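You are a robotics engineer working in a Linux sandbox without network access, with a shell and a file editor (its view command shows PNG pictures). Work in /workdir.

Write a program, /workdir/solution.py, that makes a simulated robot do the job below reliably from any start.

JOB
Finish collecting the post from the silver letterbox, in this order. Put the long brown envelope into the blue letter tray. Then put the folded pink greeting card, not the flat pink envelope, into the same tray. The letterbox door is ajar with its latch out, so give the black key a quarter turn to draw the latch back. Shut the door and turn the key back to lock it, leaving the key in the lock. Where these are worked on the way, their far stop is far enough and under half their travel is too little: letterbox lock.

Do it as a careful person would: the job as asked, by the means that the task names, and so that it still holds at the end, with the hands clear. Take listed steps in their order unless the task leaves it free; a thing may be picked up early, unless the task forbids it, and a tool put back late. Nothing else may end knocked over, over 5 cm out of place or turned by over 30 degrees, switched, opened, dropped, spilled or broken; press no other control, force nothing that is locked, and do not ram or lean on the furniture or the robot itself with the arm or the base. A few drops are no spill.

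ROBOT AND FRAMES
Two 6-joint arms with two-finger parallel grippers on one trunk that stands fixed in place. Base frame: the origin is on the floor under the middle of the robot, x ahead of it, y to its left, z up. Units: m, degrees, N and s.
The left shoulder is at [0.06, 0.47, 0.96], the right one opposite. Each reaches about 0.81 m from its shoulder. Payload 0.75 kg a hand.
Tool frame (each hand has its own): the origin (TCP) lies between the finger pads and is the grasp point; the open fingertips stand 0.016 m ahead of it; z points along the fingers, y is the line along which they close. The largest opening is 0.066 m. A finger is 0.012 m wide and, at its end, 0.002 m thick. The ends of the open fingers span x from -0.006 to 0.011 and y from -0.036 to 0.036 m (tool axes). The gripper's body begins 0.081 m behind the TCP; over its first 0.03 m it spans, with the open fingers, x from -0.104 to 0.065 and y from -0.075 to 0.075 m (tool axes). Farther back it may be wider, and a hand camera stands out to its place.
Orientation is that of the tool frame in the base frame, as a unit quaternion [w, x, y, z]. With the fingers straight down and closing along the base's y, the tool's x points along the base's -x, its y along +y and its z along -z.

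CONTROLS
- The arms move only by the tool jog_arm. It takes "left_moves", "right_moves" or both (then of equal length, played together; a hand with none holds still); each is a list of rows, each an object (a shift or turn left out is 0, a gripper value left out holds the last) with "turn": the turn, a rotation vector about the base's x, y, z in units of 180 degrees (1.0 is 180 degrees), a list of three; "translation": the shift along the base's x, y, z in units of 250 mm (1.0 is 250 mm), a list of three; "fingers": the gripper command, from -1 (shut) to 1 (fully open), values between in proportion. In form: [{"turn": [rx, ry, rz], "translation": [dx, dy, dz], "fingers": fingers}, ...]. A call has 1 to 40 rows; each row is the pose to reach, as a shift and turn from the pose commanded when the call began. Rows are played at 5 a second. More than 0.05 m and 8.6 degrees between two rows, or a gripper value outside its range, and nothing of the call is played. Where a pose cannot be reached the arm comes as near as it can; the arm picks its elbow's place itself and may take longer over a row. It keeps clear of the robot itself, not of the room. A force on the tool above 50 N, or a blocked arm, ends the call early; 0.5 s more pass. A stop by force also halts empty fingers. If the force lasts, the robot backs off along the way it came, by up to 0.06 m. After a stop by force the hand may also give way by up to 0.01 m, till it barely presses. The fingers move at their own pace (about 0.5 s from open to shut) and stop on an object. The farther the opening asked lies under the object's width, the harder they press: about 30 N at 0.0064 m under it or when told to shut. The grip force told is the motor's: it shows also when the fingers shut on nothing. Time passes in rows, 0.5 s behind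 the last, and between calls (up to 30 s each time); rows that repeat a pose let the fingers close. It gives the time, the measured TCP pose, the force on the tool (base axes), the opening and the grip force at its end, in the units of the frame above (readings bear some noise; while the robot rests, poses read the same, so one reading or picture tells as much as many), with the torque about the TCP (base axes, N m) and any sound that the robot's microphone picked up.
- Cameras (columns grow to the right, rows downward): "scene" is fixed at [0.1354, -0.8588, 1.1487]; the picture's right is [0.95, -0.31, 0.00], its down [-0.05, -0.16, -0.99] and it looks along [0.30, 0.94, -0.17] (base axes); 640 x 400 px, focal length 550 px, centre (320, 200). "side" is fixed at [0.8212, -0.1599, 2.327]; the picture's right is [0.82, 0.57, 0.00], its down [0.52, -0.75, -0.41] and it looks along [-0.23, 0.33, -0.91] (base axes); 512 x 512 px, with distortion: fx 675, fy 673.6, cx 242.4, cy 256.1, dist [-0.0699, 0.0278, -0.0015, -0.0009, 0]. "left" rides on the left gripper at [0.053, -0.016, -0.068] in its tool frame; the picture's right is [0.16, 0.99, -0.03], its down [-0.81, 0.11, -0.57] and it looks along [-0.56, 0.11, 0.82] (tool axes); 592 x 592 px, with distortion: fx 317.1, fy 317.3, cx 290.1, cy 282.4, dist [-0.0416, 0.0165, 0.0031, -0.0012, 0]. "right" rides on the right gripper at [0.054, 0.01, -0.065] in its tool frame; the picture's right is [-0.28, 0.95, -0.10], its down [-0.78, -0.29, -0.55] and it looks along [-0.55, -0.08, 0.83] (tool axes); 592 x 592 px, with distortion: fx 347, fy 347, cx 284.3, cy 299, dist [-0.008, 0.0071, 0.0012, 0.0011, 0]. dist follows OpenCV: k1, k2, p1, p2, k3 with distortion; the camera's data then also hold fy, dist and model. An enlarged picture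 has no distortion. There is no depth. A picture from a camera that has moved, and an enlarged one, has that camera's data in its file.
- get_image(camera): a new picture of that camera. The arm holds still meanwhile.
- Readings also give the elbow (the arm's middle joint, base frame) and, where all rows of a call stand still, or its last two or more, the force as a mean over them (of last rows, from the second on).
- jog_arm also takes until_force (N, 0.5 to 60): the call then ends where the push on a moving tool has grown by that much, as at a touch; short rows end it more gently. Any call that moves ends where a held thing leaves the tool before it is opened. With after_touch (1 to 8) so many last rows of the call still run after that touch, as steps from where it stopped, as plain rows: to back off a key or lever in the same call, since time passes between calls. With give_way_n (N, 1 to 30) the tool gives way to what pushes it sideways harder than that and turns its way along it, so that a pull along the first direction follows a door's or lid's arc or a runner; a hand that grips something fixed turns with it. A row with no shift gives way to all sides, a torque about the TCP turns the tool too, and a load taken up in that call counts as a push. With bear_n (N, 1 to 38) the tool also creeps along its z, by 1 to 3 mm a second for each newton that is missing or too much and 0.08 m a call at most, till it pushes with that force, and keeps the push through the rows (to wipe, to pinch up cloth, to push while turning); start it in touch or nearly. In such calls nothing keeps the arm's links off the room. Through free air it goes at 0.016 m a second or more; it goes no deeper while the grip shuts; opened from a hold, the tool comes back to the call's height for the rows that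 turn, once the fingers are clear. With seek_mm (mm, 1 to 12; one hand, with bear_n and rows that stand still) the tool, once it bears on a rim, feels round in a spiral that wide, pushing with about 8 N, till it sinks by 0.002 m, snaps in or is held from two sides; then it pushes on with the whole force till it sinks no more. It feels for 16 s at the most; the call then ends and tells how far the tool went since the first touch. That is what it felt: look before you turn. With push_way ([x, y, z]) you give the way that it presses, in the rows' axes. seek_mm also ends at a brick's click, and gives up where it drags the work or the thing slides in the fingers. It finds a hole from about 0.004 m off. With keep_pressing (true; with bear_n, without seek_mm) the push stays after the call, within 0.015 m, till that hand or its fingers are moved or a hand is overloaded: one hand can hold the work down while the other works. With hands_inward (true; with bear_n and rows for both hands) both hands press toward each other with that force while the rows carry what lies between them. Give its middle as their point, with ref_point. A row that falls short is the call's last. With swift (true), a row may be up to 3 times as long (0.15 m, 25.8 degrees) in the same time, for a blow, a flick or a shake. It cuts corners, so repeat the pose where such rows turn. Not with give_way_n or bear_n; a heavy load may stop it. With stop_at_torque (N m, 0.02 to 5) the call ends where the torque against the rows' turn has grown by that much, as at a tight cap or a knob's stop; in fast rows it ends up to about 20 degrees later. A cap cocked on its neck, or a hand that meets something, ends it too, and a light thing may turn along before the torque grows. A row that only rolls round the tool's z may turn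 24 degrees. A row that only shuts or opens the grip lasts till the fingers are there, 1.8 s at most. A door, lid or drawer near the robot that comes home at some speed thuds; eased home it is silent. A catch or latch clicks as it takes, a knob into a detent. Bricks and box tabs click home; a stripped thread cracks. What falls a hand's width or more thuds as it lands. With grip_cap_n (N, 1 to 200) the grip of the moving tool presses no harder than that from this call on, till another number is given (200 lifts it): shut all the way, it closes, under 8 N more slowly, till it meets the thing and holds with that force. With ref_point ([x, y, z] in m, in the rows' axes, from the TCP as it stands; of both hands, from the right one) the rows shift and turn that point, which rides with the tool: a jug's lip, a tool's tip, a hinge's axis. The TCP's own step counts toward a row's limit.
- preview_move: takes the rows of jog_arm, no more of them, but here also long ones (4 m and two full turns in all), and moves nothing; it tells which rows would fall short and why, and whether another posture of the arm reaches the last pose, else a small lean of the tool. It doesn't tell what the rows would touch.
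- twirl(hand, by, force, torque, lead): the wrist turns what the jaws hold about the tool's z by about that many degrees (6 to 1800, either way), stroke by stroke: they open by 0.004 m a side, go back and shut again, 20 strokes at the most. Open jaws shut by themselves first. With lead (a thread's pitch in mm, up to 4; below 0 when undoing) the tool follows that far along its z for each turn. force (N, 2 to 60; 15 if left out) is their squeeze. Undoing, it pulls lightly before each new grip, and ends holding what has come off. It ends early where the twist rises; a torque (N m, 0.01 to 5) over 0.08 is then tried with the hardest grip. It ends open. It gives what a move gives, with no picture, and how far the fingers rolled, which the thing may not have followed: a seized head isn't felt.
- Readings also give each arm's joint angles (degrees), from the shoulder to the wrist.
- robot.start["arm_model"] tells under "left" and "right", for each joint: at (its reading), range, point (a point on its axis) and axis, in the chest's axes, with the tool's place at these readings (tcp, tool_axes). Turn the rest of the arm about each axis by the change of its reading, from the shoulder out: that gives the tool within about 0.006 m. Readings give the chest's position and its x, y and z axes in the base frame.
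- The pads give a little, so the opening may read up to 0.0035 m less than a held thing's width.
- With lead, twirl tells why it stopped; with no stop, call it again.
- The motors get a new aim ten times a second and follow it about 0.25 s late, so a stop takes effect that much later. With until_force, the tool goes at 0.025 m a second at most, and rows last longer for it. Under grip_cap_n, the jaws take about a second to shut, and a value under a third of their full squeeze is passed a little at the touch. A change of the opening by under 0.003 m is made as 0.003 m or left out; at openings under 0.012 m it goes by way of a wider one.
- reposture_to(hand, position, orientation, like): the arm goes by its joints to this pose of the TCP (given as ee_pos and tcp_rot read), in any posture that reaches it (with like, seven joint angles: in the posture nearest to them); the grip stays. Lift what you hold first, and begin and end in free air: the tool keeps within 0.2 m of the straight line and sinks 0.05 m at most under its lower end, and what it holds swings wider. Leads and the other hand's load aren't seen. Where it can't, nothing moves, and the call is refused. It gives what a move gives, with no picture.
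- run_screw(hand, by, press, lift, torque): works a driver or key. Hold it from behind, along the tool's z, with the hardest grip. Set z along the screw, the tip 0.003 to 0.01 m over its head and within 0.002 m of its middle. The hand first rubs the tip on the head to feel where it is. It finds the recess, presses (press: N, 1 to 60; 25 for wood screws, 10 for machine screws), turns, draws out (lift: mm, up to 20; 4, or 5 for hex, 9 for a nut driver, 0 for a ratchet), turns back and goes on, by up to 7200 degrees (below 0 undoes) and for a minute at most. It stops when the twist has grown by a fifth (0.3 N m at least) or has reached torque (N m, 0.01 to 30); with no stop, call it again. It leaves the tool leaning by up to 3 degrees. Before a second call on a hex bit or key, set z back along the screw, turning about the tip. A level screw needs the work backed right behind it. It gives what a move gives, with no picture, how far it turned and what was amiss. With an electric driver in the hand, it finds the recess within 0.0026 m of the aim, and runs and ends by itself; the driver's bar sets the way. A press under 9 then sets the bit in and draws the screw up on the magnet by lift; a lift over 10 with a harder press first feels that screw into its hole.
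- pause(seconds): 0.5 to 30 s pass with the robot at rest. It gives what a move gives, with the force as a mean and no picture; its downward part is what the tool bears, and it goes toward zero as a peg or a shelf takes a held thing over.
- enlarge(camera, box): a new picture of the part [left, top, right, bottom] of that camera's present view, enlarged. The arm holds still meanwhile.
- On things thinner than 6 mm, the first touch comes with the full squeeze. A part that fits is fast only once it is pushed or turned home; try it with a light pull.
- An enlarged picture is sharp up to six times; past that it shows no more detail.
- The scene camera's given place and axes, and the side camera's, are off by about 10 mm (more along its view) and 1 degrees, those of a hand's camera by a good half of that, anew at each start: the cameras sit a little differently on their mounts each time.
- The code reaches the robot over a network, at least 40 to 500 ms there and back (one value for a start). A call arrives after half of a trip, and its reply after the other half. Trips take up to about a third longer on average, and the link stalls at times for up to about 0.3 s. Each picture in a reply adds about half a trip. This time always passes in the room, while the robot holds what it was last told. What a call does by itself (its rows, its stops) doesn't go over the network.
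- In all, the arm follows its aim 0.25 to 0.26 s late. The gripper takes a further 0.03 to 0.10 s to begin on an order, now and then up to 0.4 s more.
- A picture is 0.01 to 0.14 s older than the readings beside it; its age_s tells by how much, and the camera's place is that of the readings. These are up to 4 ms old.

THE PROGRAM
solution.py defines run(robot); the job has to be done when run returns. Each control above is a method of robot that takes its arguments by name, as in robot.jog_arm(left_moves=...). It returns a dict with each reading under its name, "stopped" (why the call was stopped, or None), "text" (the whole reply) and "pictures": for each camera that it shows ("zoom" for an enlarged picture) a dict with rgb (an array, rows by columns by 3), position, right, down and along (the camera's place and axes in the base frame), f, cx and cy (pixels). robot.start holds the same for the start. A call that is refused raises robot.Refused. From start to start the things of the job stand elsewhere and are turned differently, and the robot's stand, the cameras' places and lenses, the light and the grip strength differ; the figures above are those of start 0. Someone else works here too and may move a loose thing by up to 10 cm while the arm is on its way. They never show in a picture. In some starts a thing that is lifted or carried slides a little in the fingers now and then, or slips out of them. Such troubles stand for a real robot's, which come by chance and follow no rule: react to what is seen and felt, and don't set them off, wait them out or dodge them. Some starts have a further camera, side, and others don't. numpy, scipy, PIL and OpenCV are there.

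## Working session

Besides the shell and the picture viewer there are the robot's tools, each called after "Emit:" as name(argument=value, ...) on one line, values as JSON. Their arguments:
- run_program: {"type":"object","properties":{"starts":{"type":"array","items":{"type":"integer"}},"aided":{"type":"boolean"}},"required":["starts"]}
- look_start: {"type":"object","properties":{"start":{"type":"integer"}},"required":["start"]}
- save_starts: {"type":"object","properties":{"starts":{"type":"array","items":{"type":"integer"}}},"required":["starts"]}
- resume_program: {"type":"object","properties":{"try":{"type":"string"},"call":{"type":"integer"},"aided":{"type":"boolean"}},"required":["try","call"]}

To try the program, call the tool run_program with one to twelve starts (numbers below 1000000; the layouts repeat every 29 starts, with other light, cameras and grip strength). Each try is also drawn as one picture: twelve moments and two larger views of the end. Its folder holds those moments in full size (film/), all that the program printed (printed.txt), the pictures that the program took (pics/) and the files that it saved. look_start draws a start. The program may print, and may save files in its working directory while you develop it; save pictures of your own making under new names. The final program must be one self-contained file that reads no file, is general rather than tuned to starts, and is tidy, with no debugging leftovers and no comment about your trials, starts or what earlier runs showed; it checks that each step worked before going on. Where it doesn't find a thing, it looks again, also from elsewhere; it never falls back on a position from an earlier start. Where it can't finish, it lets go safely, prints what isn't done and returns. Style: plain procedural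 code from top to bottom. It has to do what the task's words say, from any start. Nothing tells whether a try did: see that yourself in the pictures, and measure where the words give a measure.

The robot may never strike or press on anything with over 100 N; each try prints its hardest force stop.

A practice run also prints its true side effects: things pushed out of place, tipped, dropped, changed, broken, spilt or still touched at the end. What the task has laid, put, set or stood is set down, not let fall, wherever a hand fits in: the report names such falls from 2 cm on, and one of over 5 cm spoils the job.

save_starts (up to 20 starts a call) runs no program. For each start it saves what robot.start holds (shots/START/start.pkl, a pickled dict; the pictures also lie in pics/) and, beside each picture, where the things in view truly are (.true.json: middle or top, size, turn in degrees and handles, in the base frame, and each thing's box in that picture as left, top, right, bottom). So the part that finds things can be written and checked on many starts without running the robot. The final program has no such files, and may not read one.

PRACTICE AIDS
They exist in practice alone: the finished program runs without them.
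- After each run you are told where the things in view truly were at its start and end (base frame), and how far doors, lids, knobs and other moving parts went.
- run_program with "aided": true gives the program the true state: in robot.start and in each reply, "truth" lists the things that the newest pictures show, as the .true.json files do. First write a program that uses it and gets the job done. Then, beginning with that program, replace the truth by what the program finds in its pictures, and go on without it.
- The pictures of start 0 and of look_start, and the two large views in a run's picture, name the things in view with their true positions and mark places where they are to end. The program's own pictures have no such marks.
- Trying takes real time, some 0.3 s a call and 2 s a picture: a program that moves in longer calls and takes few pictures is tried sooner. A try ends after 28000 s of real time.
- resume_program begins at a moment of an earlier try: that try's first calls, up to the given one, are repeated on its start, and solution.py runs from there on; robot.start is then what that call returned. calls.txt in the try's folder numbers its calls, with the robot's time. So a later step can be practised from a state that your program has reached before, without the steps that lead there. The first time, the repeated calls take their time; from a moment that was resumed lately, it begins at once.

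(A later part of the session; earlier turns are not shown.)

```bash
cd /workdir && wc -l src/*.py && cat src/p1_arm.py src/p2_shapes.py
```

```text
  288 src/p1_arm.py
  120 src/p2_shapes.py
  300 src/p3_see.py
  128 src/p4_things.py
  296 src/p5_plan.py
  219 src/p6_post.py
  183 src/p7_lock.py
   15 src/p9_run.py
 1549 total
"""Put the brown envelope and the pink card into the blue tray, then shut and lock the letterbox.

Poses are 4 x 4 matrices, lengths are metres and angles degrees.
"""
import itertools

import cv2
import numpy as np
from scipy.optimize import least_squares
from scipy.spatial.distance import cdist
from scipy.spatial.transform import Rotation

# ---------------------------------------------------------------- frames

X, Y, Z = 0, 1, 2


def turn(axis, degrees):
    """Rotation about a coordinate axis; an array of angles gives an array of poses."""
    angle = np.radians(degrees)
    pose = np.tile(np.eye(4), np.shape(angle) + (1, 1))
    i, j = (axis + 1) % 3, (axis + 2) % 3
    pose[..., i, i] = pose[..., j, j] = np.cos(angle)
    pose[..., j, i] = np.sin(angle)
    pose[..., i, j] = -pose[..., j, i]
    return pose


def shift(x=0.0, y=0.0, z=0.0):
    offset = np.stack(np.broadcast_arrays(x, y, z), axis=-1)
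    pose = np.tile(np.eye(4), offset.shape[:-1] + (1, 1))
    pose[..., :3, 3] = offset
    return pose


def nudge(six):
    """Pose from a shift and a rotation vector in radians."""
    pose = np.eye(4)
    pose[:3, :3] = cv2.Rodrigues(np.array(six[3:], float))[0]
    pose[:3, 3] = six[:3]
    return pose


def inverse(pose):
    return np.linalg.inv(pose)


def apply(pose, points):
    return np.asarray(points, float) @ pose[:3, :3].T + pose[:3, 3]


def heading(vector):
    return np.degrees(np.arctan2(vector[1], vector[0]))


def wrap(degrees, period=360):
    return (degrees + period / 2) % period - period / 2


def difference(start, end):
    """Shift and rotation vector, in base axes, that lead from one pose to another."""
    rotation = Rotation.from_matrix(end[:3, :3] @ start[:3, :3].T)
    return end[:3, 3] - start[:3, 3], rotation.as_rotvec(degrees=True)


def between(start, end, step=0.015):
    """Poses along the straight way from start (left out) to end."""
    move, spin = difference(start, end)
    count = int(max(np.linalg.norm(move) / step, np.linalg.norm(spin) / 6)) + 1
    poses = np.tile(start, (count, 1, 1))
    part = np.arange(1, count + 1)[:, None] / count
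    poses[:, :3, :3] = Rotation.from_rotvec(part * spin, degrees=True).as_matrix() @ start[:3, :3]
    poses[:, :3, 3] += part * move
    return poses


def pointing(yaw, pitch, roll):
    """Tool orientation: fingers heading yaw, dipped by pitch; at roll 0 the camera hangs below."""
    return turn(Z, yaw) @ turn(Y, 90 + np.asarray(pitch)) @ turn(Z, roll)


# ---------------------------------------------------------------- kinematics

HANDS = ("left", "right")
OTHER = {"left": "right", "right": "left"}
SHOULDER = {"left": np.array([0.06, 0.47, 0.96]), "right": np.array([0.06, -0.47, 0.96])}
JOINT_SIGN = {"left": np.array([-1, 1, 1, -1, 1, -1]), "right": np.ones(6)}
UPPER_ARM, FOREARM, WRIST_TO_TCP, ELBOW_OFFSET = 0.3059, 0.3, 0.1997, 11.23
JOINT_LOW = np.array([-170, -75, 22, -171, -102, -171])
JOINT_HIGH = np.array([170, 69, 165, 171, 123, 171])
FULL_OPENING = 0.066
PADS = np.array([0.0025, 0, 0.013])  # where the fingers pinch, in the tool frame


def link_poses(hand, joints):
    """Frames of upper arm (at the shoulder), forearm (at the elbow) and tool; z runs along each."""
    q = np.moveaxis(np.asarray(joints, float), -1, 0)
    upper = shift(*SHOULDER[hand]) @ turn(Z, q[0]) @ turn(Y, q[1] + ELBOW_OFFSET)
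    fore = upper @ shift(z=UPPER_ARM) @ turn(Y, q[2] - ELBOW_OFFSET)
    wrist = fore @ shift(z=FOREARM) @ turn(Z, q[3]) @ turn(Y, q[4]) @ turn(Z, q[5])
    return upper, fore, wrist @ shift(z=WRIST_TO_TCP)


def tool_pose(hand, joints):
    return link_poses(hand, joints)[2]


def joints_for(hand, poses, bend):
    """Joint angles for tool poses, with the wrist bent the way of bend (+1 or -1)."""
    wrist = poses[..., :3, 3] - WRIST_TO_TCP * poses[..., :3, 2] - SHOULDER[hand]
    x, y, z = np.moveaxis(wrist, -1, 0)
    cosine = (x * x + y * y + z * z - UPPER_ARM**2 - FOREARM**2) / (2 * UPPER_ARM * FOREARM)
    elbow = np.arccos(np.clip(cosine, -1, 0.985))
    lean = np.arctan2(np.hypot(x, y), z)
    lean = lean - np.arctan2(FOREARM * np.sin(elbow), UPPER_ARM + FOREARM * np.cos(elbow))
    waist, lean, elbow = np.degrees([np.arctan2(y, x), lean, elbow])
    m = turn(Y, -lean - elbow) @ turn(Z, -waist) @ poses
    angles = np.degrees([np.arctan2(bend * m[..., 1, 2], bend * m[..., 0, 2]),
                         bend * np.arccos(np.clip(m[..., 2, 2], -1, 1)),
                         np.arctan2(bend * m[..., 2, 1], -bend * m[..., 2, 0])])
    return np.stack([waist, lean - ELBOW_OFFSET, elbow + ELBOW_OFFSET, *angles], axis=-1)


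# ---------------------------------------------------------------- moving

# Each arm's true joint angles are those that it reads plus an offset, which the cameras measure.
arms = {hand: {"offset": np.zeros(6), "trim": np.zeros(6)} for hand in HANDS}


def set_offset(hand, offset):
    joints = arms[hand]["read"] + offset
    arms[hand].update(offset=offset, joints=joints, pose=tool_pose(hand, joints))


def take_readings(reply):
    for hand in HANDS:
        w, x, y, z = reply[hand + "_tcp_rot"]
        pose = shift(*reply[hand + "_ee_pos"])
        pose[:3, :3] = Rotation.from_quat([x, y, z, w]).as_matrix()
        joints = np.delete(reply[hand + "_joint angles"], 2) * JOINT_SIGN[hand]
        finer = joints_for(hand, pose, 1 if joints[4] > 0 else -1)
        arms[hand].update(opening=reply[hand + "_grip_width"],
                          read=finer if np.abs(finer - joints).max() < 0.7 else joints)
        set_offset(hand, arms[hand]["offset"])


def command_for(hand, joints, way):
    """The command that brings the soft joints to these angles, moving each the given way."""
    load = 0.4 + 4.0 * np.sin(np.radians(joints[1] + joints[2]))
    load += 6.6 * np.sin(np.radians(joints[1] + ELBOW_OFFSET))
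    sag = np.array([0, 0.17 + 0.159 * load, 0.3, 0, 0.17, 0])
    friction = np.array([0.14, 0.44 + 0.089 * abs(load), 0.42, 0.15, 0.27, 0.1])
    return joints - arms[hand]["offset"] - arms[hand]["trim"] - sag + way * friction


def reposture(robot, hand, command):
    """Go to a command by the joints. Returns whether the arm did."""
    pose = tool_pose(hand, command)
    x, y, z, w = Rotation.from_matrix(pose[:3, :3]).as_quat()
    try:
        reply = robot.reposture_to(hand=hand, position=pose[:3, 3].tolist(), orientation=[w, x, y, z],
                                   like=np.insert(command * JOINT_SIGN[hand], 2, 0).tolist())
    except robot.Refused:
        return False
    take_readings(reply)
    arms[hand]["aim"] = arms[hand]["read"] if reply["stopped"] else command
    return not reply["stopped"]


def reset_aim(robot, hand):
    """Command the pose that the arm rests in, so that later rows count from a known pose."""
    arms[hand]["aim"] = arms[hand]["read"]
    reposture(robot, hand, command_for(hand, arms[hand]["joints"], 0))


def subdivide(hand, start, end, step, angle):
    """Joint angles from start (left out) to end, so close that the tool moves by step and angle."""
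    probe = tool_pose(hand, np.linspace(start, end, 9))
    moves = np.linalg.norm(np.diff(probe[:, :3, 3], axis=0), axis=1)
    traces = np.einsum("nij,nij->n", probe[1:, :3, :3], probe[:-1, :3, :3])
    spins = np.degrees(np.arccos(np.clip((traces - 1) / 2, -1, 1)))
    count = max(8 * moves.max() / step, 8 * spins.max() / angle, np.abs(end - start).max() / angle)
    return list(np.linspace(start, end, int(count) + 2)[1:])


def play(robot, hand, commands, opening=None, **options):
    """Send joint commands as tool rows. Returns whether all of them were played."""
    arm = arms[hand]
    for first in range(0, len(commands), 40):
        chunk, rows = commands[first:first + 40], []
        for pose in tool_pose(hand, chunk):
            move, spin = difference(tool_pose(hand, arm["aim"]), pose)
            rows.append({"translation": (move / 0.25).tolist(), "turn": (spin / 180).tolist()})
            if opening is not None:
                rows[-1]["fingers"] = float(2 * opening / FULL_OPENING - 1)
        reply = robot.jog_arm(**{hand + "_moves": rows}, **options)
        take_readings(reply)
        arm["aim"] = chunk[-1]
        if reply["stopped"] or np.abs(arm["read"] - arm["aim"]).max() > 12:
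            note("ASTRAY", arm["joints"], arm["aim"])
            reset_aim(robot, hand)
            return False
    return True


def with_wrist_flips(start, path):
    """Add corners so that the other joints rest while the wrist bends through straight."""
    corners = [start]
    for corner in path:
        last = corners[-1]
        if last[4] * corner[4] < 0:
            straight = last + (corner - last) * last[4] / (last[4] - corner[4])
            corners += [straight + [0, 0, 0, 0, np.clip(end[4], -18, 18), 0] for end in (last, corner)]
        corners.append(corner)
    return corners[1:]


def follow(robot, hand, path, step=0.035, opening=None):
    """Move through joint angles. Returns whether the move ran to its end."""
    arm = arms[hand]
    previous = resting = arm["joints"]
    commands, way = [arm["aim"]], np.zeros(6)
    for corner in with_wrist_flips(previous, path):
        for previous in subdivide(hand, previous, corner, step, min(7.5, 3 + 200 * step)):
            moving = np.abs(previous - resting) > 0.1
            way = np.where(moving, np.sign(previous - resting), way)
            resting = np.where(moving, previous, resting)
            commands += subdivide(hand, commands[-1], command_for(hand, previous, way), 0.048, 8.3)
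    return play(robot, hand, commands[1:], opening)


def straight_path(hand, joints, poses, step=0.015):
    """Joint angles that lead the tool from a posture straight through the poses."""
    way = [tool_pose(hand, joints)]
    for pose in np.reshape(poses, (-1, 4, 4)):
        way.extend(between(way[-1], pose, step))
    path = joints_for(hand, np.array(way[1:]), np.sign(joints[4]))
    return np.unwrap(np.vstack([joints, path]), period=360, axis=0)[1:]


def glide(robot, hand, poses, step=0.015, opening=None):
    path = straight_path(hand, arms[hand]["joints"], poses, step)
    return follow(robot, hand, np.clip(path, JOINT_LOW - 2, JOINT_HIGH + 1), 1.2 * step, opening)


def aimed_by_wrist(hand, pose):
    """The pose nearest to the given one at the pads that leaves shoulder and elbow at rest."""
    wrist = apply(arms[hand]["pose"], [0, 0, -WRIST_TO_TCP])
    arm = pose[:3, :3] @ (PADS + [0, 0, WRIST_TO_TCP])
    wanted = apply(pose, PADS) - wrist
    aimed = nudge([*wrist, *np.cross(arm, wanted) / (arm @ wanted)])
    aimed[:3, :3] = aimed[:3, :3] @ pose[:3, :3]
    return aimed @ shift(z=WRIST_TO_TCP)


def pads_miss(hand, pose):
    """How far the pads lie beside and short of their place in the given pose."""
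    miss = apply(inverse(arms[hand]["pose"]) @ pose, PADS) - PADS
    return np.hypot(*miss[:2]), miss[2]


def settle(robot, hand, pose, tolerance=0.002):
    """Go to a pose in free air and correct until the readings agree with it."""
    arm = arms[hand]
    for _ in range(8):
        beside, short = pads_miss(hand, pose)
        turned = np.linalg.norm(difference(arm["pose"], pose)[1])
        note("~%.0f/%.0f" % (beside * 1000, short * 1000))
        if beside > 0.008 or abs(short) > 1.5 * tolerance or turned > 4:
            goal = straight_path(hand, arm["joints"], pose)[-1]
            if not glide(robot, hand, pose):
                return False
            arm["trim"] = np.clip(arm["trim"] + 0.3 * np.clip(arm["joints"] - goal, -1, 1), -1.5, 1.5)
        elif beside > tolerance:
            glide(robot, hand, aimed_by_wrist(hand, pose))
        else:
            break
    return np.hypot(*pads_miss(hand, pose)) < 0.005


def set_opening(robot, hand, opening, squeeze=200):
    return play(robot, hand, [command_for(hand, arms[hand]["joints"], 0)] * 3, opening, grip_cap_n=squeeze)


def let_go(robot, hand, opening):
    """Ease the grip before opening it, so that what it held isn't flicked away."""
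    set_opening(robot, hand, 0.0, squeeze=2)
    set_opening(robot, hand, opening)

# ---------------------------------------------------------------- shapes
# Sizes are nominal; the cameras measure the factor scene["scale"] that they are multiplied by.

STAND_TOP = np.array(list(itertools.product(np.linspace(-0.25, 0.2, 16), np.linspace(-0.62, 0.62, 40), [0.82])))
BOX_HEIGHT = 0.28
BOX_HALF = np.array([0.048, 0.103, 0.14])  # x runs into the box, y towards the hinge
BOX_HINGE = np.array([-0.0428, 0.0823, -0.003])  # from the box's middle, level with the lock
BOX_UNDER_ENVELOPE, AJAR = np.array([-0.0095, -0.028, -0.14]), 25  # first guesses for the search
ENVELOPE_LENGTH, ENVELOPE_WIDTH = 0.22, 0.115
TRAY_LENGTH, TRAY_WIDTH, TRAY_HEIGHT = 0.3255, 0.2395, 0.06
CARD_HEIGHT, CARD_WIDTH, CARD_SPREAD = 0.1415, 0.1015, 15.5

# The door's frame has its origin where the lock's axis meets the panel; x runs into the box.
DOOR_HINGE = np.array([0.002, 0.1388, 0.0])
DOOR_EXTENT = np.array([[-0.006, -0.031, -0.121], [0.008, 0.141, 0.127]])
KEY_BOW, BOW_RADIUS, BOW_THICKNESS = np.array([-0.015, 0.0, 0.0]), 0.0112, 0.005
PUSH_SPOT = np.array([-0.004, 0.0, 0.04])

# The picture on the door, by how much blue light its inks take: leaves, lettering and a bouquet.
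PRINT_CELL, PRINT_LEFT, PRINT_TOP, PRINT_SHADES = 0.003, 0.126, 0.0945, " .:-=+*#%@"
DOOR_PRINT = """
|+++*+#+*.                            .:-++==+|
|++++++=*                             :*+=+===|
|=++==+:=.                            ::==*+=+|
|=+=+==:--                            =---=-==|
|-==+-::                                .:.=--|
|:.:=. =                                +  :-=|
|=:-.  .                                :  -: |
|=  -                                      .- |
|   :  .                                   -  |
|      ....                                   |
|      :..                                    |
|                                             |
|                                             |
|                                             |
|                                             |
|                                             |
|        .     .     -   := .=    .* .=- .    |
|        +.    :*.:#::   =+  %:-  -*+=#+==    |
|      .:=*    .* -%-:   #:::::-. =.#:::#     |
|      :#.-    == -*=*  .@:.::--   ++.-:=:    |
|     --#   +  -*:++=*= :%:.::--  :%*=%:++    |
|     *-#  .=+ -* :..:   #:.:.::  :@#-%-++    |
|    =*:#  +-* -#-#.:%   #:++ =*  =#+%@-*+    |
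|    ...%--%:  -#.%.:%   #:++.=*  .+= #:++    |
|       =**=    . =..:   = :: :.   -: =.-:    |
|                                             |
|                          ::                 |
|                          --.                |
|                     ...::--    .            |
|                   .:--=+-==: ...            |
|                 -=--=+**+++=--:             |
|              .  :===-=*#++*+=-.: :.         |
|              .::-=*+**=**+++*+=:--:         |
|              ::=-++=##+=+++*#*=-=:          |
|              .:=-=++#**-*#**#*+--           |
|             ::-=*##+**++*+**+++=-           |
|             .--=#%#*=+*+*+**#***:           |
|             .=:*#%*-  +-:=-==+++=.          |
|            ..+=*##=: .-:+-:=++==-           |
|            :-=-++*=:.-. =*+-*=++-.          |
|           :-===++=+=== .-+-=##++-:.         |
|            :.-+*++**#*--*+-=*#+-.:.         |
|             :.:=+===%#*###++**=-            |
|             :   +==+%+=*%##-=-.             |
|                 :.:-#*=+**+-.               |
|                      *%=+-:-.               |
|                      .+    -.               |
|                     ..:   .-.               |
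|                       .                     |
|                     .-*:                    |
|                    -=#*++.                  |
|                   .-+**===                  |
|                    -=*+=-=                  |
|                   .-:+=---                  |
|                   ..:=-...                  |
|                      .                      |
"""


def box_corners(low, high):
    return np.array(list(itertools.product(*zip(low, high))))


def wall(start, end, height):
    return np.array([[*start, 0], [*end, 0], [*end, height], [*start, height]])


def tray_parts():
    """Floor and walls; the side towards +x is low between two corner stubs."""
    x, y = TRAY_LENGTH / 2, TRAY_WIDTH / 2
    rim = [(x, y - 0.025), (x, y), (-x, y), (-x, -y), (x, -y), (x, 0.025 - y)]
    walls = [wall(a, b, TRAY_HEIGHT) for a, b in zip(rim, rim[1:])]
    return walls + [box_corners((-x, -y, 0), (x, y, 0.007))]


def card_parts():
    """Two leaves standing on their lower edges; they open towards +x."""
    x, y = CARD_WIDTH * turn(Z, CARD_SPREAD)[:2, 0]
    return [wall((-x / 2, 0), (x / 2, side * y), CARD_HEIGHT) for side in (-1, 1)]


def finger_parts(opening, whole=False):
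    """The fingers' tips, or the whole fingers, in the tool frame."""
    points = [(-2.6, 0, 16), (7.3, 0, 16), (-2.6, 1.5, 16), (7.3, 1.5, 16),
              (-14.7, 3.2, -20), (12, 3.2, -20), (-12, 16.6, -20), (14.8, 16.6, -20)]
    if whole:
        points += [(-32, 4, -70), (-32, 36, -70), (22, 4, -55), (22, 34, -50)]
    points = np.array(points) / 1000 + [0, opening / 2, 0]
    return [points, points * [1, -1, 1]]


# Each shape is a list of convex parts, given by their corners.
SHAPES = {
    "envelope": [np.array([(-1, -1, 0), (1, -1, 0), (1, 1, 0), (-1, 1, 0)]) * [ENVELOPE_WIDTH, ENVELOPE_LENGTH, 0] / 2],
    "tray": tray_parts(),
    "card": card_parts(),
}
```

```bash
cd /workdir && cat src/p3_see.py src/p4_things.py
```

```text
# ---------------------------------------------------------------- what is believed
# One vector holds all unknowns, with a covariance; every good sighting improves it.

JOINT_DOUBT = (0.7, 0.7, 0.7, 2.2, 1.8, 2.4)  # offsets of an arm's joints
CAMERA_DOUBT = (0.01, 0.01, 0.015, 0.014, 0.014, 0.014)  # error of a fixed camera's pose
PLACE_DOUBT = (0.1, 0.1, 0.002, 30)  # a thing's x, y, nominal height over the desk, and heading
DOUBTS = {"room": (0.06, 0.06), "left": JOINT_DOUBT, "right": JOINT_DOUBT,
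          "scene": CAMERA_DOUBT, "side": CAMERA_DOUBT,
          "envelope": PLACE_DOUBT, "tray": PLACE_DOUBT, "card": PLACE_DOUBT, "door": PLACE_DOUBT}
SLOT = {name: slice(end - len(DOUBTS[name]), end)
        for name, end in zip(DOUBTS, itertools.accumulate(map(len, DOUBTS.values())))}

belief = {"covariance": np.diag(np.concatenate(list(DOUBTS.values())) ** 2)}
belief["mean"] = np.pad([1.03, 0.71], (0, len(belief["covariance"]) - 2))  # scale and desk height first
scene = {}  # the scale, the desk's height and the poses of the things, as they are believed to be
mounts = {}  # each hand camera's pose in its tool frame


def place_of(name, values):
    scale, desk = values[SLOT["room"]]
    x, y, level, yaw = values[SLOT[name]]
    return shift(x, y, desk + scale * level) @ turn(Z, yaw)


def believe(values):
    belief["mean"] = values
    scene["scale"], scene["desk"] = values[SLOT["room"]]
    scene.update({name: place_of(name, values) for name in scene if name in SLOT})
    for hand in HANDS:
        set_offset(hand, values[SLOT[hand]])


def suppose(name, pose, level):
    """Forget where a thing was: it is now somewhere near pose, at that level over the desk."""
    slot, values, covariance = SLOT[name], belief["mean"].copy(), belief["covariance"]
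    values[slot] = *pose[:2, 3], level, heading(pose[:, 0])
    covariance[slot, :] = covariance[:, slot] = 0
    covariance[slot, slot] = np.diag(PLACE_DOUBT) ** 2
    scene[name] = pose
    believe(values)


def learn(sighting):
    """Improve the belief by a sighting. Returns False, and keeps it, if the two disagree."""
    view, name, match = sighting["view"], sighting["name"], sighting["match"]
    distance = np.linalg.norm(sighting["pose"][:3, 3] - view["pose"][:3, 3])
    blur = np.hypot(0.3, 0.001 * view["lens"][0, 0] / distance)
    weights = 1 / np.hypot(5.5 * blur, 3 * edge_misses(view, sighting["pose"], match) ** 2)
    root = np.linalg.cholesky(belief["covariance"])
    wobble = np.repeat([0.002, 0.006], 3) * (1 if view["camera"] in HANDS else 0.2)

    def misses(steps):
        values = belief["mean"] + root @ steps[6:]
        moved = dict(view, pose=camera_pose(view, values) @ nudge(steps[:6] * wobble))
        resize = np.diag([values[0] / scene["scale"]] * 3 + [1])
        return np.r_[steps, weights * edge_misses(moved, place_of(name, values) @ resize, match)]

    fit = least_squares(misses, np.zeros(len(root) + 6), method="lm", max_nfev=600)
    note("chi%.0f" % (2 * fit.cost))
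    if 2 * fit.cost > 35:
        return False
    belief["covariance"] = root @ inverse(fit.jac.T @ fit.jac)[6:, 6:] @ root.T
    believe(belief["mean"] + root @ fit.x[6:])
    return True


# ---------------------------------------------------------------- pictures

def make_view(picture, camera):
    """An undistorted picture with its camera's data."""
    rgb = np.ascontiguousarray(picture["rgb"], np.uint8)
    lens = np.array([[picture["f"], 0, picture["cx"]],
                     [0, picture.get("fy", picture["f"]), picture["cy"]], [0, 0, 1]])
    bend = np.array(picture.get("dist", np.zeros(5)), float)
    maps = cv2.initUndistortRectifyMap(lens, bend, None, lens, rgb.shape[1::-1], cv2.CV_32FC1)
    given = shift(*picture["position"])
    axes = np.transpose([picture["right"], picture["down"], picture["along"]])
    given[:3, :3] = Rotation.from_matrix(axes).as_matrix()
    view = {"camera": camera, "lens": lens, "given": given,
            "rgb": cv2.remap(rgb, *maps, cv2.INTER_LINEAR, borderMode=cv2.BORDER_REPLICATE),
            "border": cv2.remap(np.ones(rgb.shape[:2], np.uint8), *maps, cv2.INTER_NEAREST) == 0}
    view["smooth"] = cv2.GaussianBlur(view["rgb"].astype(np.float32), (0, 0), 0.9)
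    if camera in HANDS:
        view.update(read=arms[camera]["read"], opening=arms[camera]["opening"])
        mounts.setdefault(camera, inverse(tool_pose(camera, view["read"])) @ given)
    place_view(view)
    return view


def camera_pose(view, values):
    camera = view["camera"]
    if camera in HANDS:
        return tool_pose(camera, view["read"] + values[SLOT[camera]]) @ mounts[camera]
    return view["given"] @ nudge(values[SLOT[camera]])


def place_view(view):
    """Put a view where its camera is believed to have been; blank out the robot's fingers and stand."""
    view["pose"] = camera_pose(view, belief["mean"])
    view["screened"] = view["border"].copy()
    if view["camera"] in HANDS:
        view["tool"] = view["pose"] @ inverse(mounts[view["camera"]])
        view["screened"] |= grow(silhouette(view, view["tool"], finger_parts(view["opening"], whole=True)), 4)
    view["blind"] = view["screened"] | silhouette(view, np.eye(4), [STAND_TOP])


def take_view(robot, camera):
    return make_view(robot.get_image(camera=camera)["pictures"][camera], camera)


def project(view, points):
    seen = (points - view["pose"][:3, 3]) @ view["pose"][:3, :3]
    lens = view["lens"]
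    return seen[..., :2] / np.maximum(seen[..., 2:], 0.004) * lens[[0, 1], [0, 1]] + lens[:2, 2]


def rays(view, pixels):
    pixels = np.atleast_2d(pixels)
    return np.c_[pixels, np.ones(len(pixels))] @ inverse(view["lens"]).T @ view["pose"][:3, :3].T


def sample(image, pixels, outside=0.0):
    """Image values at a two-dimensional array of pixel positions."""
    return cv2.remap(image.astype(np.float32, copy=False), np.clip(pixels, -9, 9999).astype(np.float32),
                     None, cv2.INTER_LINEAR, borderValue=outside)


def grow(mask, pixels):
    disc = cv2.getStructuringElement(cv2.MORPH_ELLIPSE, (2 * pixels + 1,) * 2)
    return cv2.dilate(mask.astype(np.uint8), disc) > 0


def silhouette(view, pose, parts):
    mask = np.zeros(view["rgb"].shape[:2], np.uint8)
    for part in parts:
        ahead = apply(inverse(view["pose"]) @ pose, part)[:, 2] > -0.02
        if ahead.any():
            pixels = np.clip(project(view, apply(pose, part[ahead])), -20000, 20000)
            cv2.fillPoly(mask, [cv2.convexHull(np.round(pixels).astype(np.int32))], 1)
    return mask > 0


def outline(view, pose, parts, spacing):
    """Points of a shape that lie on its outline in the view, with the outward normals there."""
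    points, normals, hulls = [], [], []
    for part in parts:
        pixels = project(view, apply(pose, part))
        hull = cv2.convexHull(pixels.astype(np.float32), returnPoints=False).ravel()
        after = np.roll(hull, -1)
        edges = pixels[after] - pixels[hull]
        lengths = np.hypot(*edges.T) + 1e-9
        outward = edges[:, ::-1] * [1, -1] / lengths[:, None]
        hulls.append((outward, (outward * pixels[hull]).sum(axis=1)))
        counts = np.clip(lengths / spacing, 1, 150).astype(int)
        edge = np.repeat(range(len(hull)), counts)
        along = np.concatenate([(np.arange(count) + 0.5) / count for count in counts])[:, None]
        points.append(part[hull[edge]] * (1 - along) + part[after[edge]] * along)
        normals.append(outward[edge])
    points, normals = np.vstack(points), np.vstack(normals)
    beside = project(view, apply(pose, points)) + normals
    free = np.all([(beside @ outward.T > limits).any(axis=1) for outward, limits in hulls], axis=0)
    return points[free], normals[free]


def edge_misses(view, pose, match):
    """Pixels by which matched points miss their edges."""
    points, pixels, normals = match
    return ((project(view, apply(pose, points)) - pixels) * normals).sum(axis=1)


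def soften(misses, knee=1.0):
    """Residuals whose squares grow only slowly for outliers."""
    return np.sign(misses) * knee * np.sqrt(np.log1p((misses / knee) ** 2))


def fit_pose(view, match, pose, knee, noise, prior=None, steps=5):
    """Pose that best explains a match, for a thing that stands about upright.

    prior, if given, is the expected place and how far off its coordinates may be.
    """
    points, pixels, normals = match
    for _ in range(steps):
        placed = apply(pose, points)
        misses = edge_misses(view, pose, match)
        moved = project(view, placed + 1e-5 * np.eye(3)[:, None])
        slopes = (((moved - pixels) * normals).sum(axis=2) - misses).T / 1e-5
        weights = 1 / np.sqrt(1 + (misses / knee) ** 2) / noise
        rows = [np.c_[slopes, np.cross(placed - pose[:3, 3], slopes), misses] * weights[:, None],
                np.eye(6, 7) / np.array([[0.1], [0.1], [0.1], [0.5], [0.5], [0.5]]),
                np.array([[0, 0, 0, 0, 1, 0, pose[0, 2]], [0, 0, 0, -1, 0, 0, pose[1, 2]]]) / 0.04]
        if prior:
            rows.append(np.c_[np.eye(3, 6), pose[:3, 3] - prior[0]] / np.reshape(prior[1], (-1, 1)))
        rows = np.vstack(rows)
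        change = -np.linalg.lstsq(rows[:, :6], rows[:, 6], rcond=None)[0]
        pose = shift(*pose[:3, 3]) @ nudge(change) @ shift(*-pose[:3, 3]) @ pose
    return pose


def calibrate_mount(views):
    """Find a hand camera's true place from the outline of its open fingers."""
    view = dict(views[0], pose=np.eye(4))
    given = inverse(tool_pose(view["camera"], view["read"])) @ view["given"]
    light = np.mean([np.log(v["smooth"].max(axis=2) + 15) for v in views], axis=0)
    tips = finger_parts(view["opening"])
    spread = np.array([0.005] * 3 + [0.008] * 3)

    def fingers_at(error):
        return inverse(given @ nudge(error * spread))

    def refine(error):
        for reach in (24, 12, 6, 3, 1.5):
            points, normals = outline(view, fingers_at(error), tips, spacing=5)
            points, normals = points[points[:, 2] > -0.015], normals[points[:, 2] > -0.015]
            across = normals[:, None]
            line = project(view, apply(fingers_at(error), points))[:, None]
            line = line + np.arange(-reach, reach + 0.1, 0.25)[:, None] * across
            rise = sample(light, line + across) - sample(light, line - across)
            match = points, line[range(len(line)), rise.argmax(axis=1)], normals
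            weight = np.clip(rise.max(axis=1) / 0.15, 0, 1)
            error = least_squares(lambda e: np.r_[
                weight * soften(edge_misses(view, fingers_at(e), match), reach / 3), 0.7 * e], error).x
        return weight.mean(), error

    seeds = [(0, 0, 0)] + list(itertools.product((-1.5, 1.5), repeat=3))
    quality, error = max((refine(np.r_[seed, 0, 0, 0.0]) for seed in seeds), key=lambda fit: fit[0])
    mounts[view["camera"]] = given @ nudge(error * spread)
    note("mount", round(quality, 2))


# ---------------------------------------------------------------- the door

def print_template():
    rows = [[PRINT_SHADES.index(cell) for cell in row[1:-1]] for row in DOOR_PRINT.strip().split("\n")]
    return cv2.resize(np.float32(rows) / 12.5, None, fx=2, fy=2, interpolation=cv2.INTER_CUBIC)


def print_points(cells):
    """Door-frame points of template pixels (column, row)."""
    across, down = np.moveaxis((cells + 0.5) * PRINT_CELL / 2, -1, 0)
    return scene["scale"] * np.stack([0 * across, PRINT_LEFT - across, PRINT_TOP - down], axis=-1)


def flatten_door(view, door, size, margin):
    """The door's ink as seen from straight ahead, and where it can be seen."""
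    width, height = size[1] + 2 * margin, size[0] + 2 * margin
    cells = np.stack(np.meshgrid(np.arange(3 * width), np.arange(3 * height)), axis=-1)
    pixels = project(view, apply(door, print_points((cells - 1) / 3 - margin)))
    key = scene["scale"] * box_corners((-0.027, -0.013, -0.012), (0, 0.013, 0.012))
    hidden = view["blind"] | silhouette(view, door, [key])
    blue = cv2.resize(sample(view["rgb"][..., 2], pixels), (width, height), interpolation=cv2.INTER_AREA)
    seen = cv2.resize(sample(hidden, pixels, 1.0), (width, height), interpolation=cv2.INTER_AREA) == 0
    white = cv2.morphologyEx(cv2.blur(blue, (3, 3)) * seen, cv2.MORPH_DILATE, np.ones((37, 37)))
    white = cv2.GaussianBlur(white * seen, (0, 0), 8) / (cv2.GaussianBlur(np.float32(seen), (0, 0), 8) + 1e-6)
    return np.float32(np.clip(1 - blue / (white + 1), 0, 1) * seen), seen


def match_door(view, door, margin):
    """Match the door's print near a guessed pose. Returns the match and its correlation."""
    template = print_template()
    ink, seen = flatten_door(view, door, template.shape, margin)
    weight = np.float32(seen)

    def detail(image, weight, fine):
        near, wide = (cv2.GaussianBlur(image * weight, (0, 0), size)
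                      / (cv2.GaussianBlur(weight, (0, 0), size) + 1e-3) for size in (fine, 9))
        return (near - wide) * weight

    blur = 2.0 if margin > 20 else 1.0
    wanted, found = detail(template, np.ones_like(template), 0.8 * blur), detail(ink, weight, blur)
    corner = cv2.minMaxLoc(cv2.matchTemplate(found, wanted, cv2.TM_CCORR))[3]
    warp = np.float32([[1, 0, corner[0]], [0, 1, corner[1]], [0, 0, 1]])
    try:
        if margin > 20:
            quality, warp[:2] = cv2.findTransformECC(wanted, found, warp[:2].copy(), cv2.MOTION_AFFINE,
                                                     (3, 40, 1e-4), np.uint8(seen), 1)
        else:
            quality, warp = cv2.findTransformECC(wanted, found, warp, cv2.MOTION_HOMOGRAPHY,
                                                 (3, 60, 1e-5), np.uint8(seen), 1)
    except cv2.error:
        return None, 0.0
    cells = 6.0 * np.argwhere(cv2.blur(template, (5, 5))[::6, ::6] > 0.12)[:, ::-1]
    moved = cv2.perspectiveTransform(cells[None], warp)
    visible = sample(seen, moved)[0] > 0.9
    if visible.sum() < 25:
        return None, 0.0
    pixels = project(view, apply(door, print_points(moved[0, visible] - margin)))
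    points = print_points(cells[visible])
    return (points.repeat(2, axis=0), pixels.repeat(2, axis=0), np.tile(np.eye(2), (len(points), 1))), quality


def find_door(view, door):
    """The door's pose, its match and the quality of that match, starting from a guess."""
    for margin in (40, 22, 4, 4):
        match, quality = match_door(view, door, margin)
        if match is None:
            break
        door = fit_pose(view, match, door, knee=50.0, noise=6.0 if margin > 20 else 1.5)
    return door, match, quality



# ---------------------------------------------------------------- envelope, tray and card

# Middle of the hue, its range to either side, and the least saturation.
COLOURS = {"envelope": (36, 9, 0.33), "tray": (223, 16, 0.27), "card": (342, 17, 0.24)}


def parts_of(name):
    return [scene["scale"] * part for part in SHAPES[name]]


def true_colours(view):
    """Hue, saturation and value, with the cast of light and camera taken out."""
    if "hsv" not in view:
        greys = view["smooth"][::4, ::4].reshape(-1, 3) + 1
        greys = greys[greys.sum(axis=1) >= np.median(greys.sum(axis=1))]
        greys, white = greys / greys.mean(axis=1, keepdims=True), np.ones(3)
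        for limit in (0.35, 0.15):
            tint = np.ptp(greys / white, axis=1)
            white = np.median(greys[tint <= max(limit, np.percentile(tint, 5))], axis=0)
        view["hsv"] = cv2.cvtColor(np.float32(view["smooth"] / white), cv2.COLOR_RGB2HSV)
    return np.moveaxis(view["hsv"], 2, 0)


def colour_mask(view, name, shaded=False):
    hue, saturation, value = true_colours(view)
    middle, spread, least = COLOURS[name]
    mask = (np.abs(wrap(hue - middle)) < spread) & (saturation > least) & (saturation * value > 5)
    if name == "envelope" and not shaded:
        mask &= value > 0.8 * np.percentile(value, 75)
    mask = cv2.morphologyEx(np.uint8(mask & ~view["blind"]), cv2.MORPH_OPEN, np.ones((3, 3)))
    return cv2.morphologyEx(mask, cv2.MORPH_CLOSE, np.ones((5, 5)))


def patches(view, mask):
    """The largest patches of a mask, each as its middle and its free edge pixels."""
    contours = cv2.findContours(mask, cv2.RETR_EXTERNAL, cv2.CHAIN_APPROX_NONE)[0]
    found = []
    for contour in sorted(contours, key=cv2.contourArea, reverse=True)[:3]:
        moments = cv2.moments(contour)
        if moments["m00"] < 80:
            break
        rim = contour[:, 0].astype(float)
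        along = np.roll(rim, -3, axis=0) - np.roll(rim, 3, axis=0)
        across = (along[:, ::-1] * [-1, 1] / (np.hypot(*along.T)[:, None] + 1e-9))[:, None]
        lines = rim[:, None] + np.arange(-1.5, 2.6, 0.25)[:, None] * across
        contrast = sample(view["smooth"], lines + across) - sample(view["smooth"], lines - across)
        edge = lines[range(len(rim)), np.linalg.norm(contrast, axis=2).argmax(axis=1)]
        edge = edge[sample(view["blind"], lines + across, 1.0).max(axis=1) == 0]
        if len(edge) > 30:
            found.append((np.array([moments["m10"], moments["m01"]]) / moments["m00"], edge))
    return found


def match_outline(view, name, pose, edge):
    """Pair a hundred or so edge pixels with the nearest points on a thing's outline."""
    points, normals = outline(view, pose, parts_of(name), 2 + len(edge) / 150)
    pixels = edge[::len(edge) // 120 + 1]
    nearest = cdist(pixels, project(view, apply(pose, points))).argmin(axis=1)
    return points[nearest], pixels, normals[nearest]


def outline_support(view, name, pose, edge, tolerance):
    """The share of a thing's outline that is in view, and how well it agrees with the edge there."""
    points, _ = outline(view, pose, parts_of(name), tolerance)
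    pixels = project(view, apply(pose, points))
    visible = sample(view["blind"], pixels[None], 1.0)[0] == 0
    near = cdist(pixels[visible], edge[::2]) < tolerance
    return visible.mean(), near.any(axis=1).sum() / (visible.sum() + 1) * np.sqrt(near.any(axis=0).mean())


def fit_shape(view, name, edge, poses, prior, coarse):
    """Fit a thing's shape to edge pixels from several poses and return the best as a sighting."""
    size = np.ptp(edge, axis=0).max()
    fine = 1 + size / 300
    for knees, keep in ((coarse, 4), ((0.04, 0.03, 0.02, 0.01, 0, 0), 1)):
        for knee in np.maximum(np.array(knees) * size, 0.7 * fine):
            poses = [fit_pose(view, match_outline(view, name, pose, edge), pose, knee, 3 * knee, prior, 2)
                     for pose in poses]
        found = []
        for pose in poses:
            seen, agreement = outline_support(view, name, pose, edge, max(knee / 2, 2 * fine))
            agreement -= 0.01 * np.sum(((pose[:3, 3] - prior[0]) / prior[1]) ** 2)
            found.append({"pose": pose, "agreement": agreement, "score": agreement * seen**0.3})
        found.sort(key=lambda each: -each["score"])
        poses = [each["pose"] for each in found[:keep]]
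    return dict(found[0], view=view, name=name, match=match_outline(view, name, poses[0], edge))


def sightings(view, name, height, doubt, shaded=False):
    """Fit a thing's shape to each patch of its colour; it stands at height, give or take doubt."""
    middle_height = np.vstack(parts_of(name))[:, 2].mean()
    yaws = range(0, 180, 45) if name == "envelope" else range(0, 360, 45 if name == "tray" else 30)
    found = []
    for middle, edge in patches(view, colour_mask(view, name, shaded)):
        eye, ray = view["pose"][:3, 3], rays(view, middle)[0]
        depth = (height + middle_height - eye[2]) / min(ray[2], -1e-3)
        place = eye + ray * np.clip(depth, 0.08, 1.7) - [0, 0, middle_height]
        found.append(fit_shape(view, name, edge, [shift(*place) @ turn(Z, yaw) for yaw in yaws],
                               ([*place[:2], height], [1, 1, doubt]), (0.2, 0.1, 0.06)))
    return found


def track(view, name, pose):
    """The sighting of a thing close to where it is expected, or None."""
    mask = colour_mask(view, name, shaded=True)
    labels = cv2.connectedComponents(mask)[1]
    mask = mask * np.isin(labels, labels[grow(silhouette(view, pose, parts_of(name)), 10)])
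    edges = [edge for _, edge in patches(view, mask)]
    if not edges:
        return None
    seeds = [shift(*offset) @ pose for offset in 0.02 * np.vstack([np.zeros(3), np.eye(3), -np.eye(3)])]
    return fit_shape(view, name, np.vstack(edges), seeds, (pose[:3, 3], 0.025), (0.08, 0.06))


def consensus(found):
    """The sightings, best first, that agree on the place which has the most support."""
    def agree(a, b):
        reach = sum(np.linalg.norm(each["pose"][:3, 3] - each["view"]["pose"][:3, 3]) for each in (a, b))
        return np.linalg.norm(a["pose"][:3, 3] - b["pose"][:3, 3]) < 0.04 + 0.08 * reach

    found = [a for a in found if a["score"] > 0.55
             and min(np.linalg.norm(a["pose"][:3, 3] - SHOULDER[hand]) for hand in HANDS) < 1.0]
    groups = [[b for b in found if agree(a, b)] for a in found]
    group = max(groups, key=lambda group: sum(b["score"] ** 2 for b in group), default=[])
    return sorted(group, key=lambda a: -a["score"] - 0.1 * sum(
        b["score"] * (a["pose"][:3, 0] @ b["pose"][:3, 0] > 0.95) for b in group))
```

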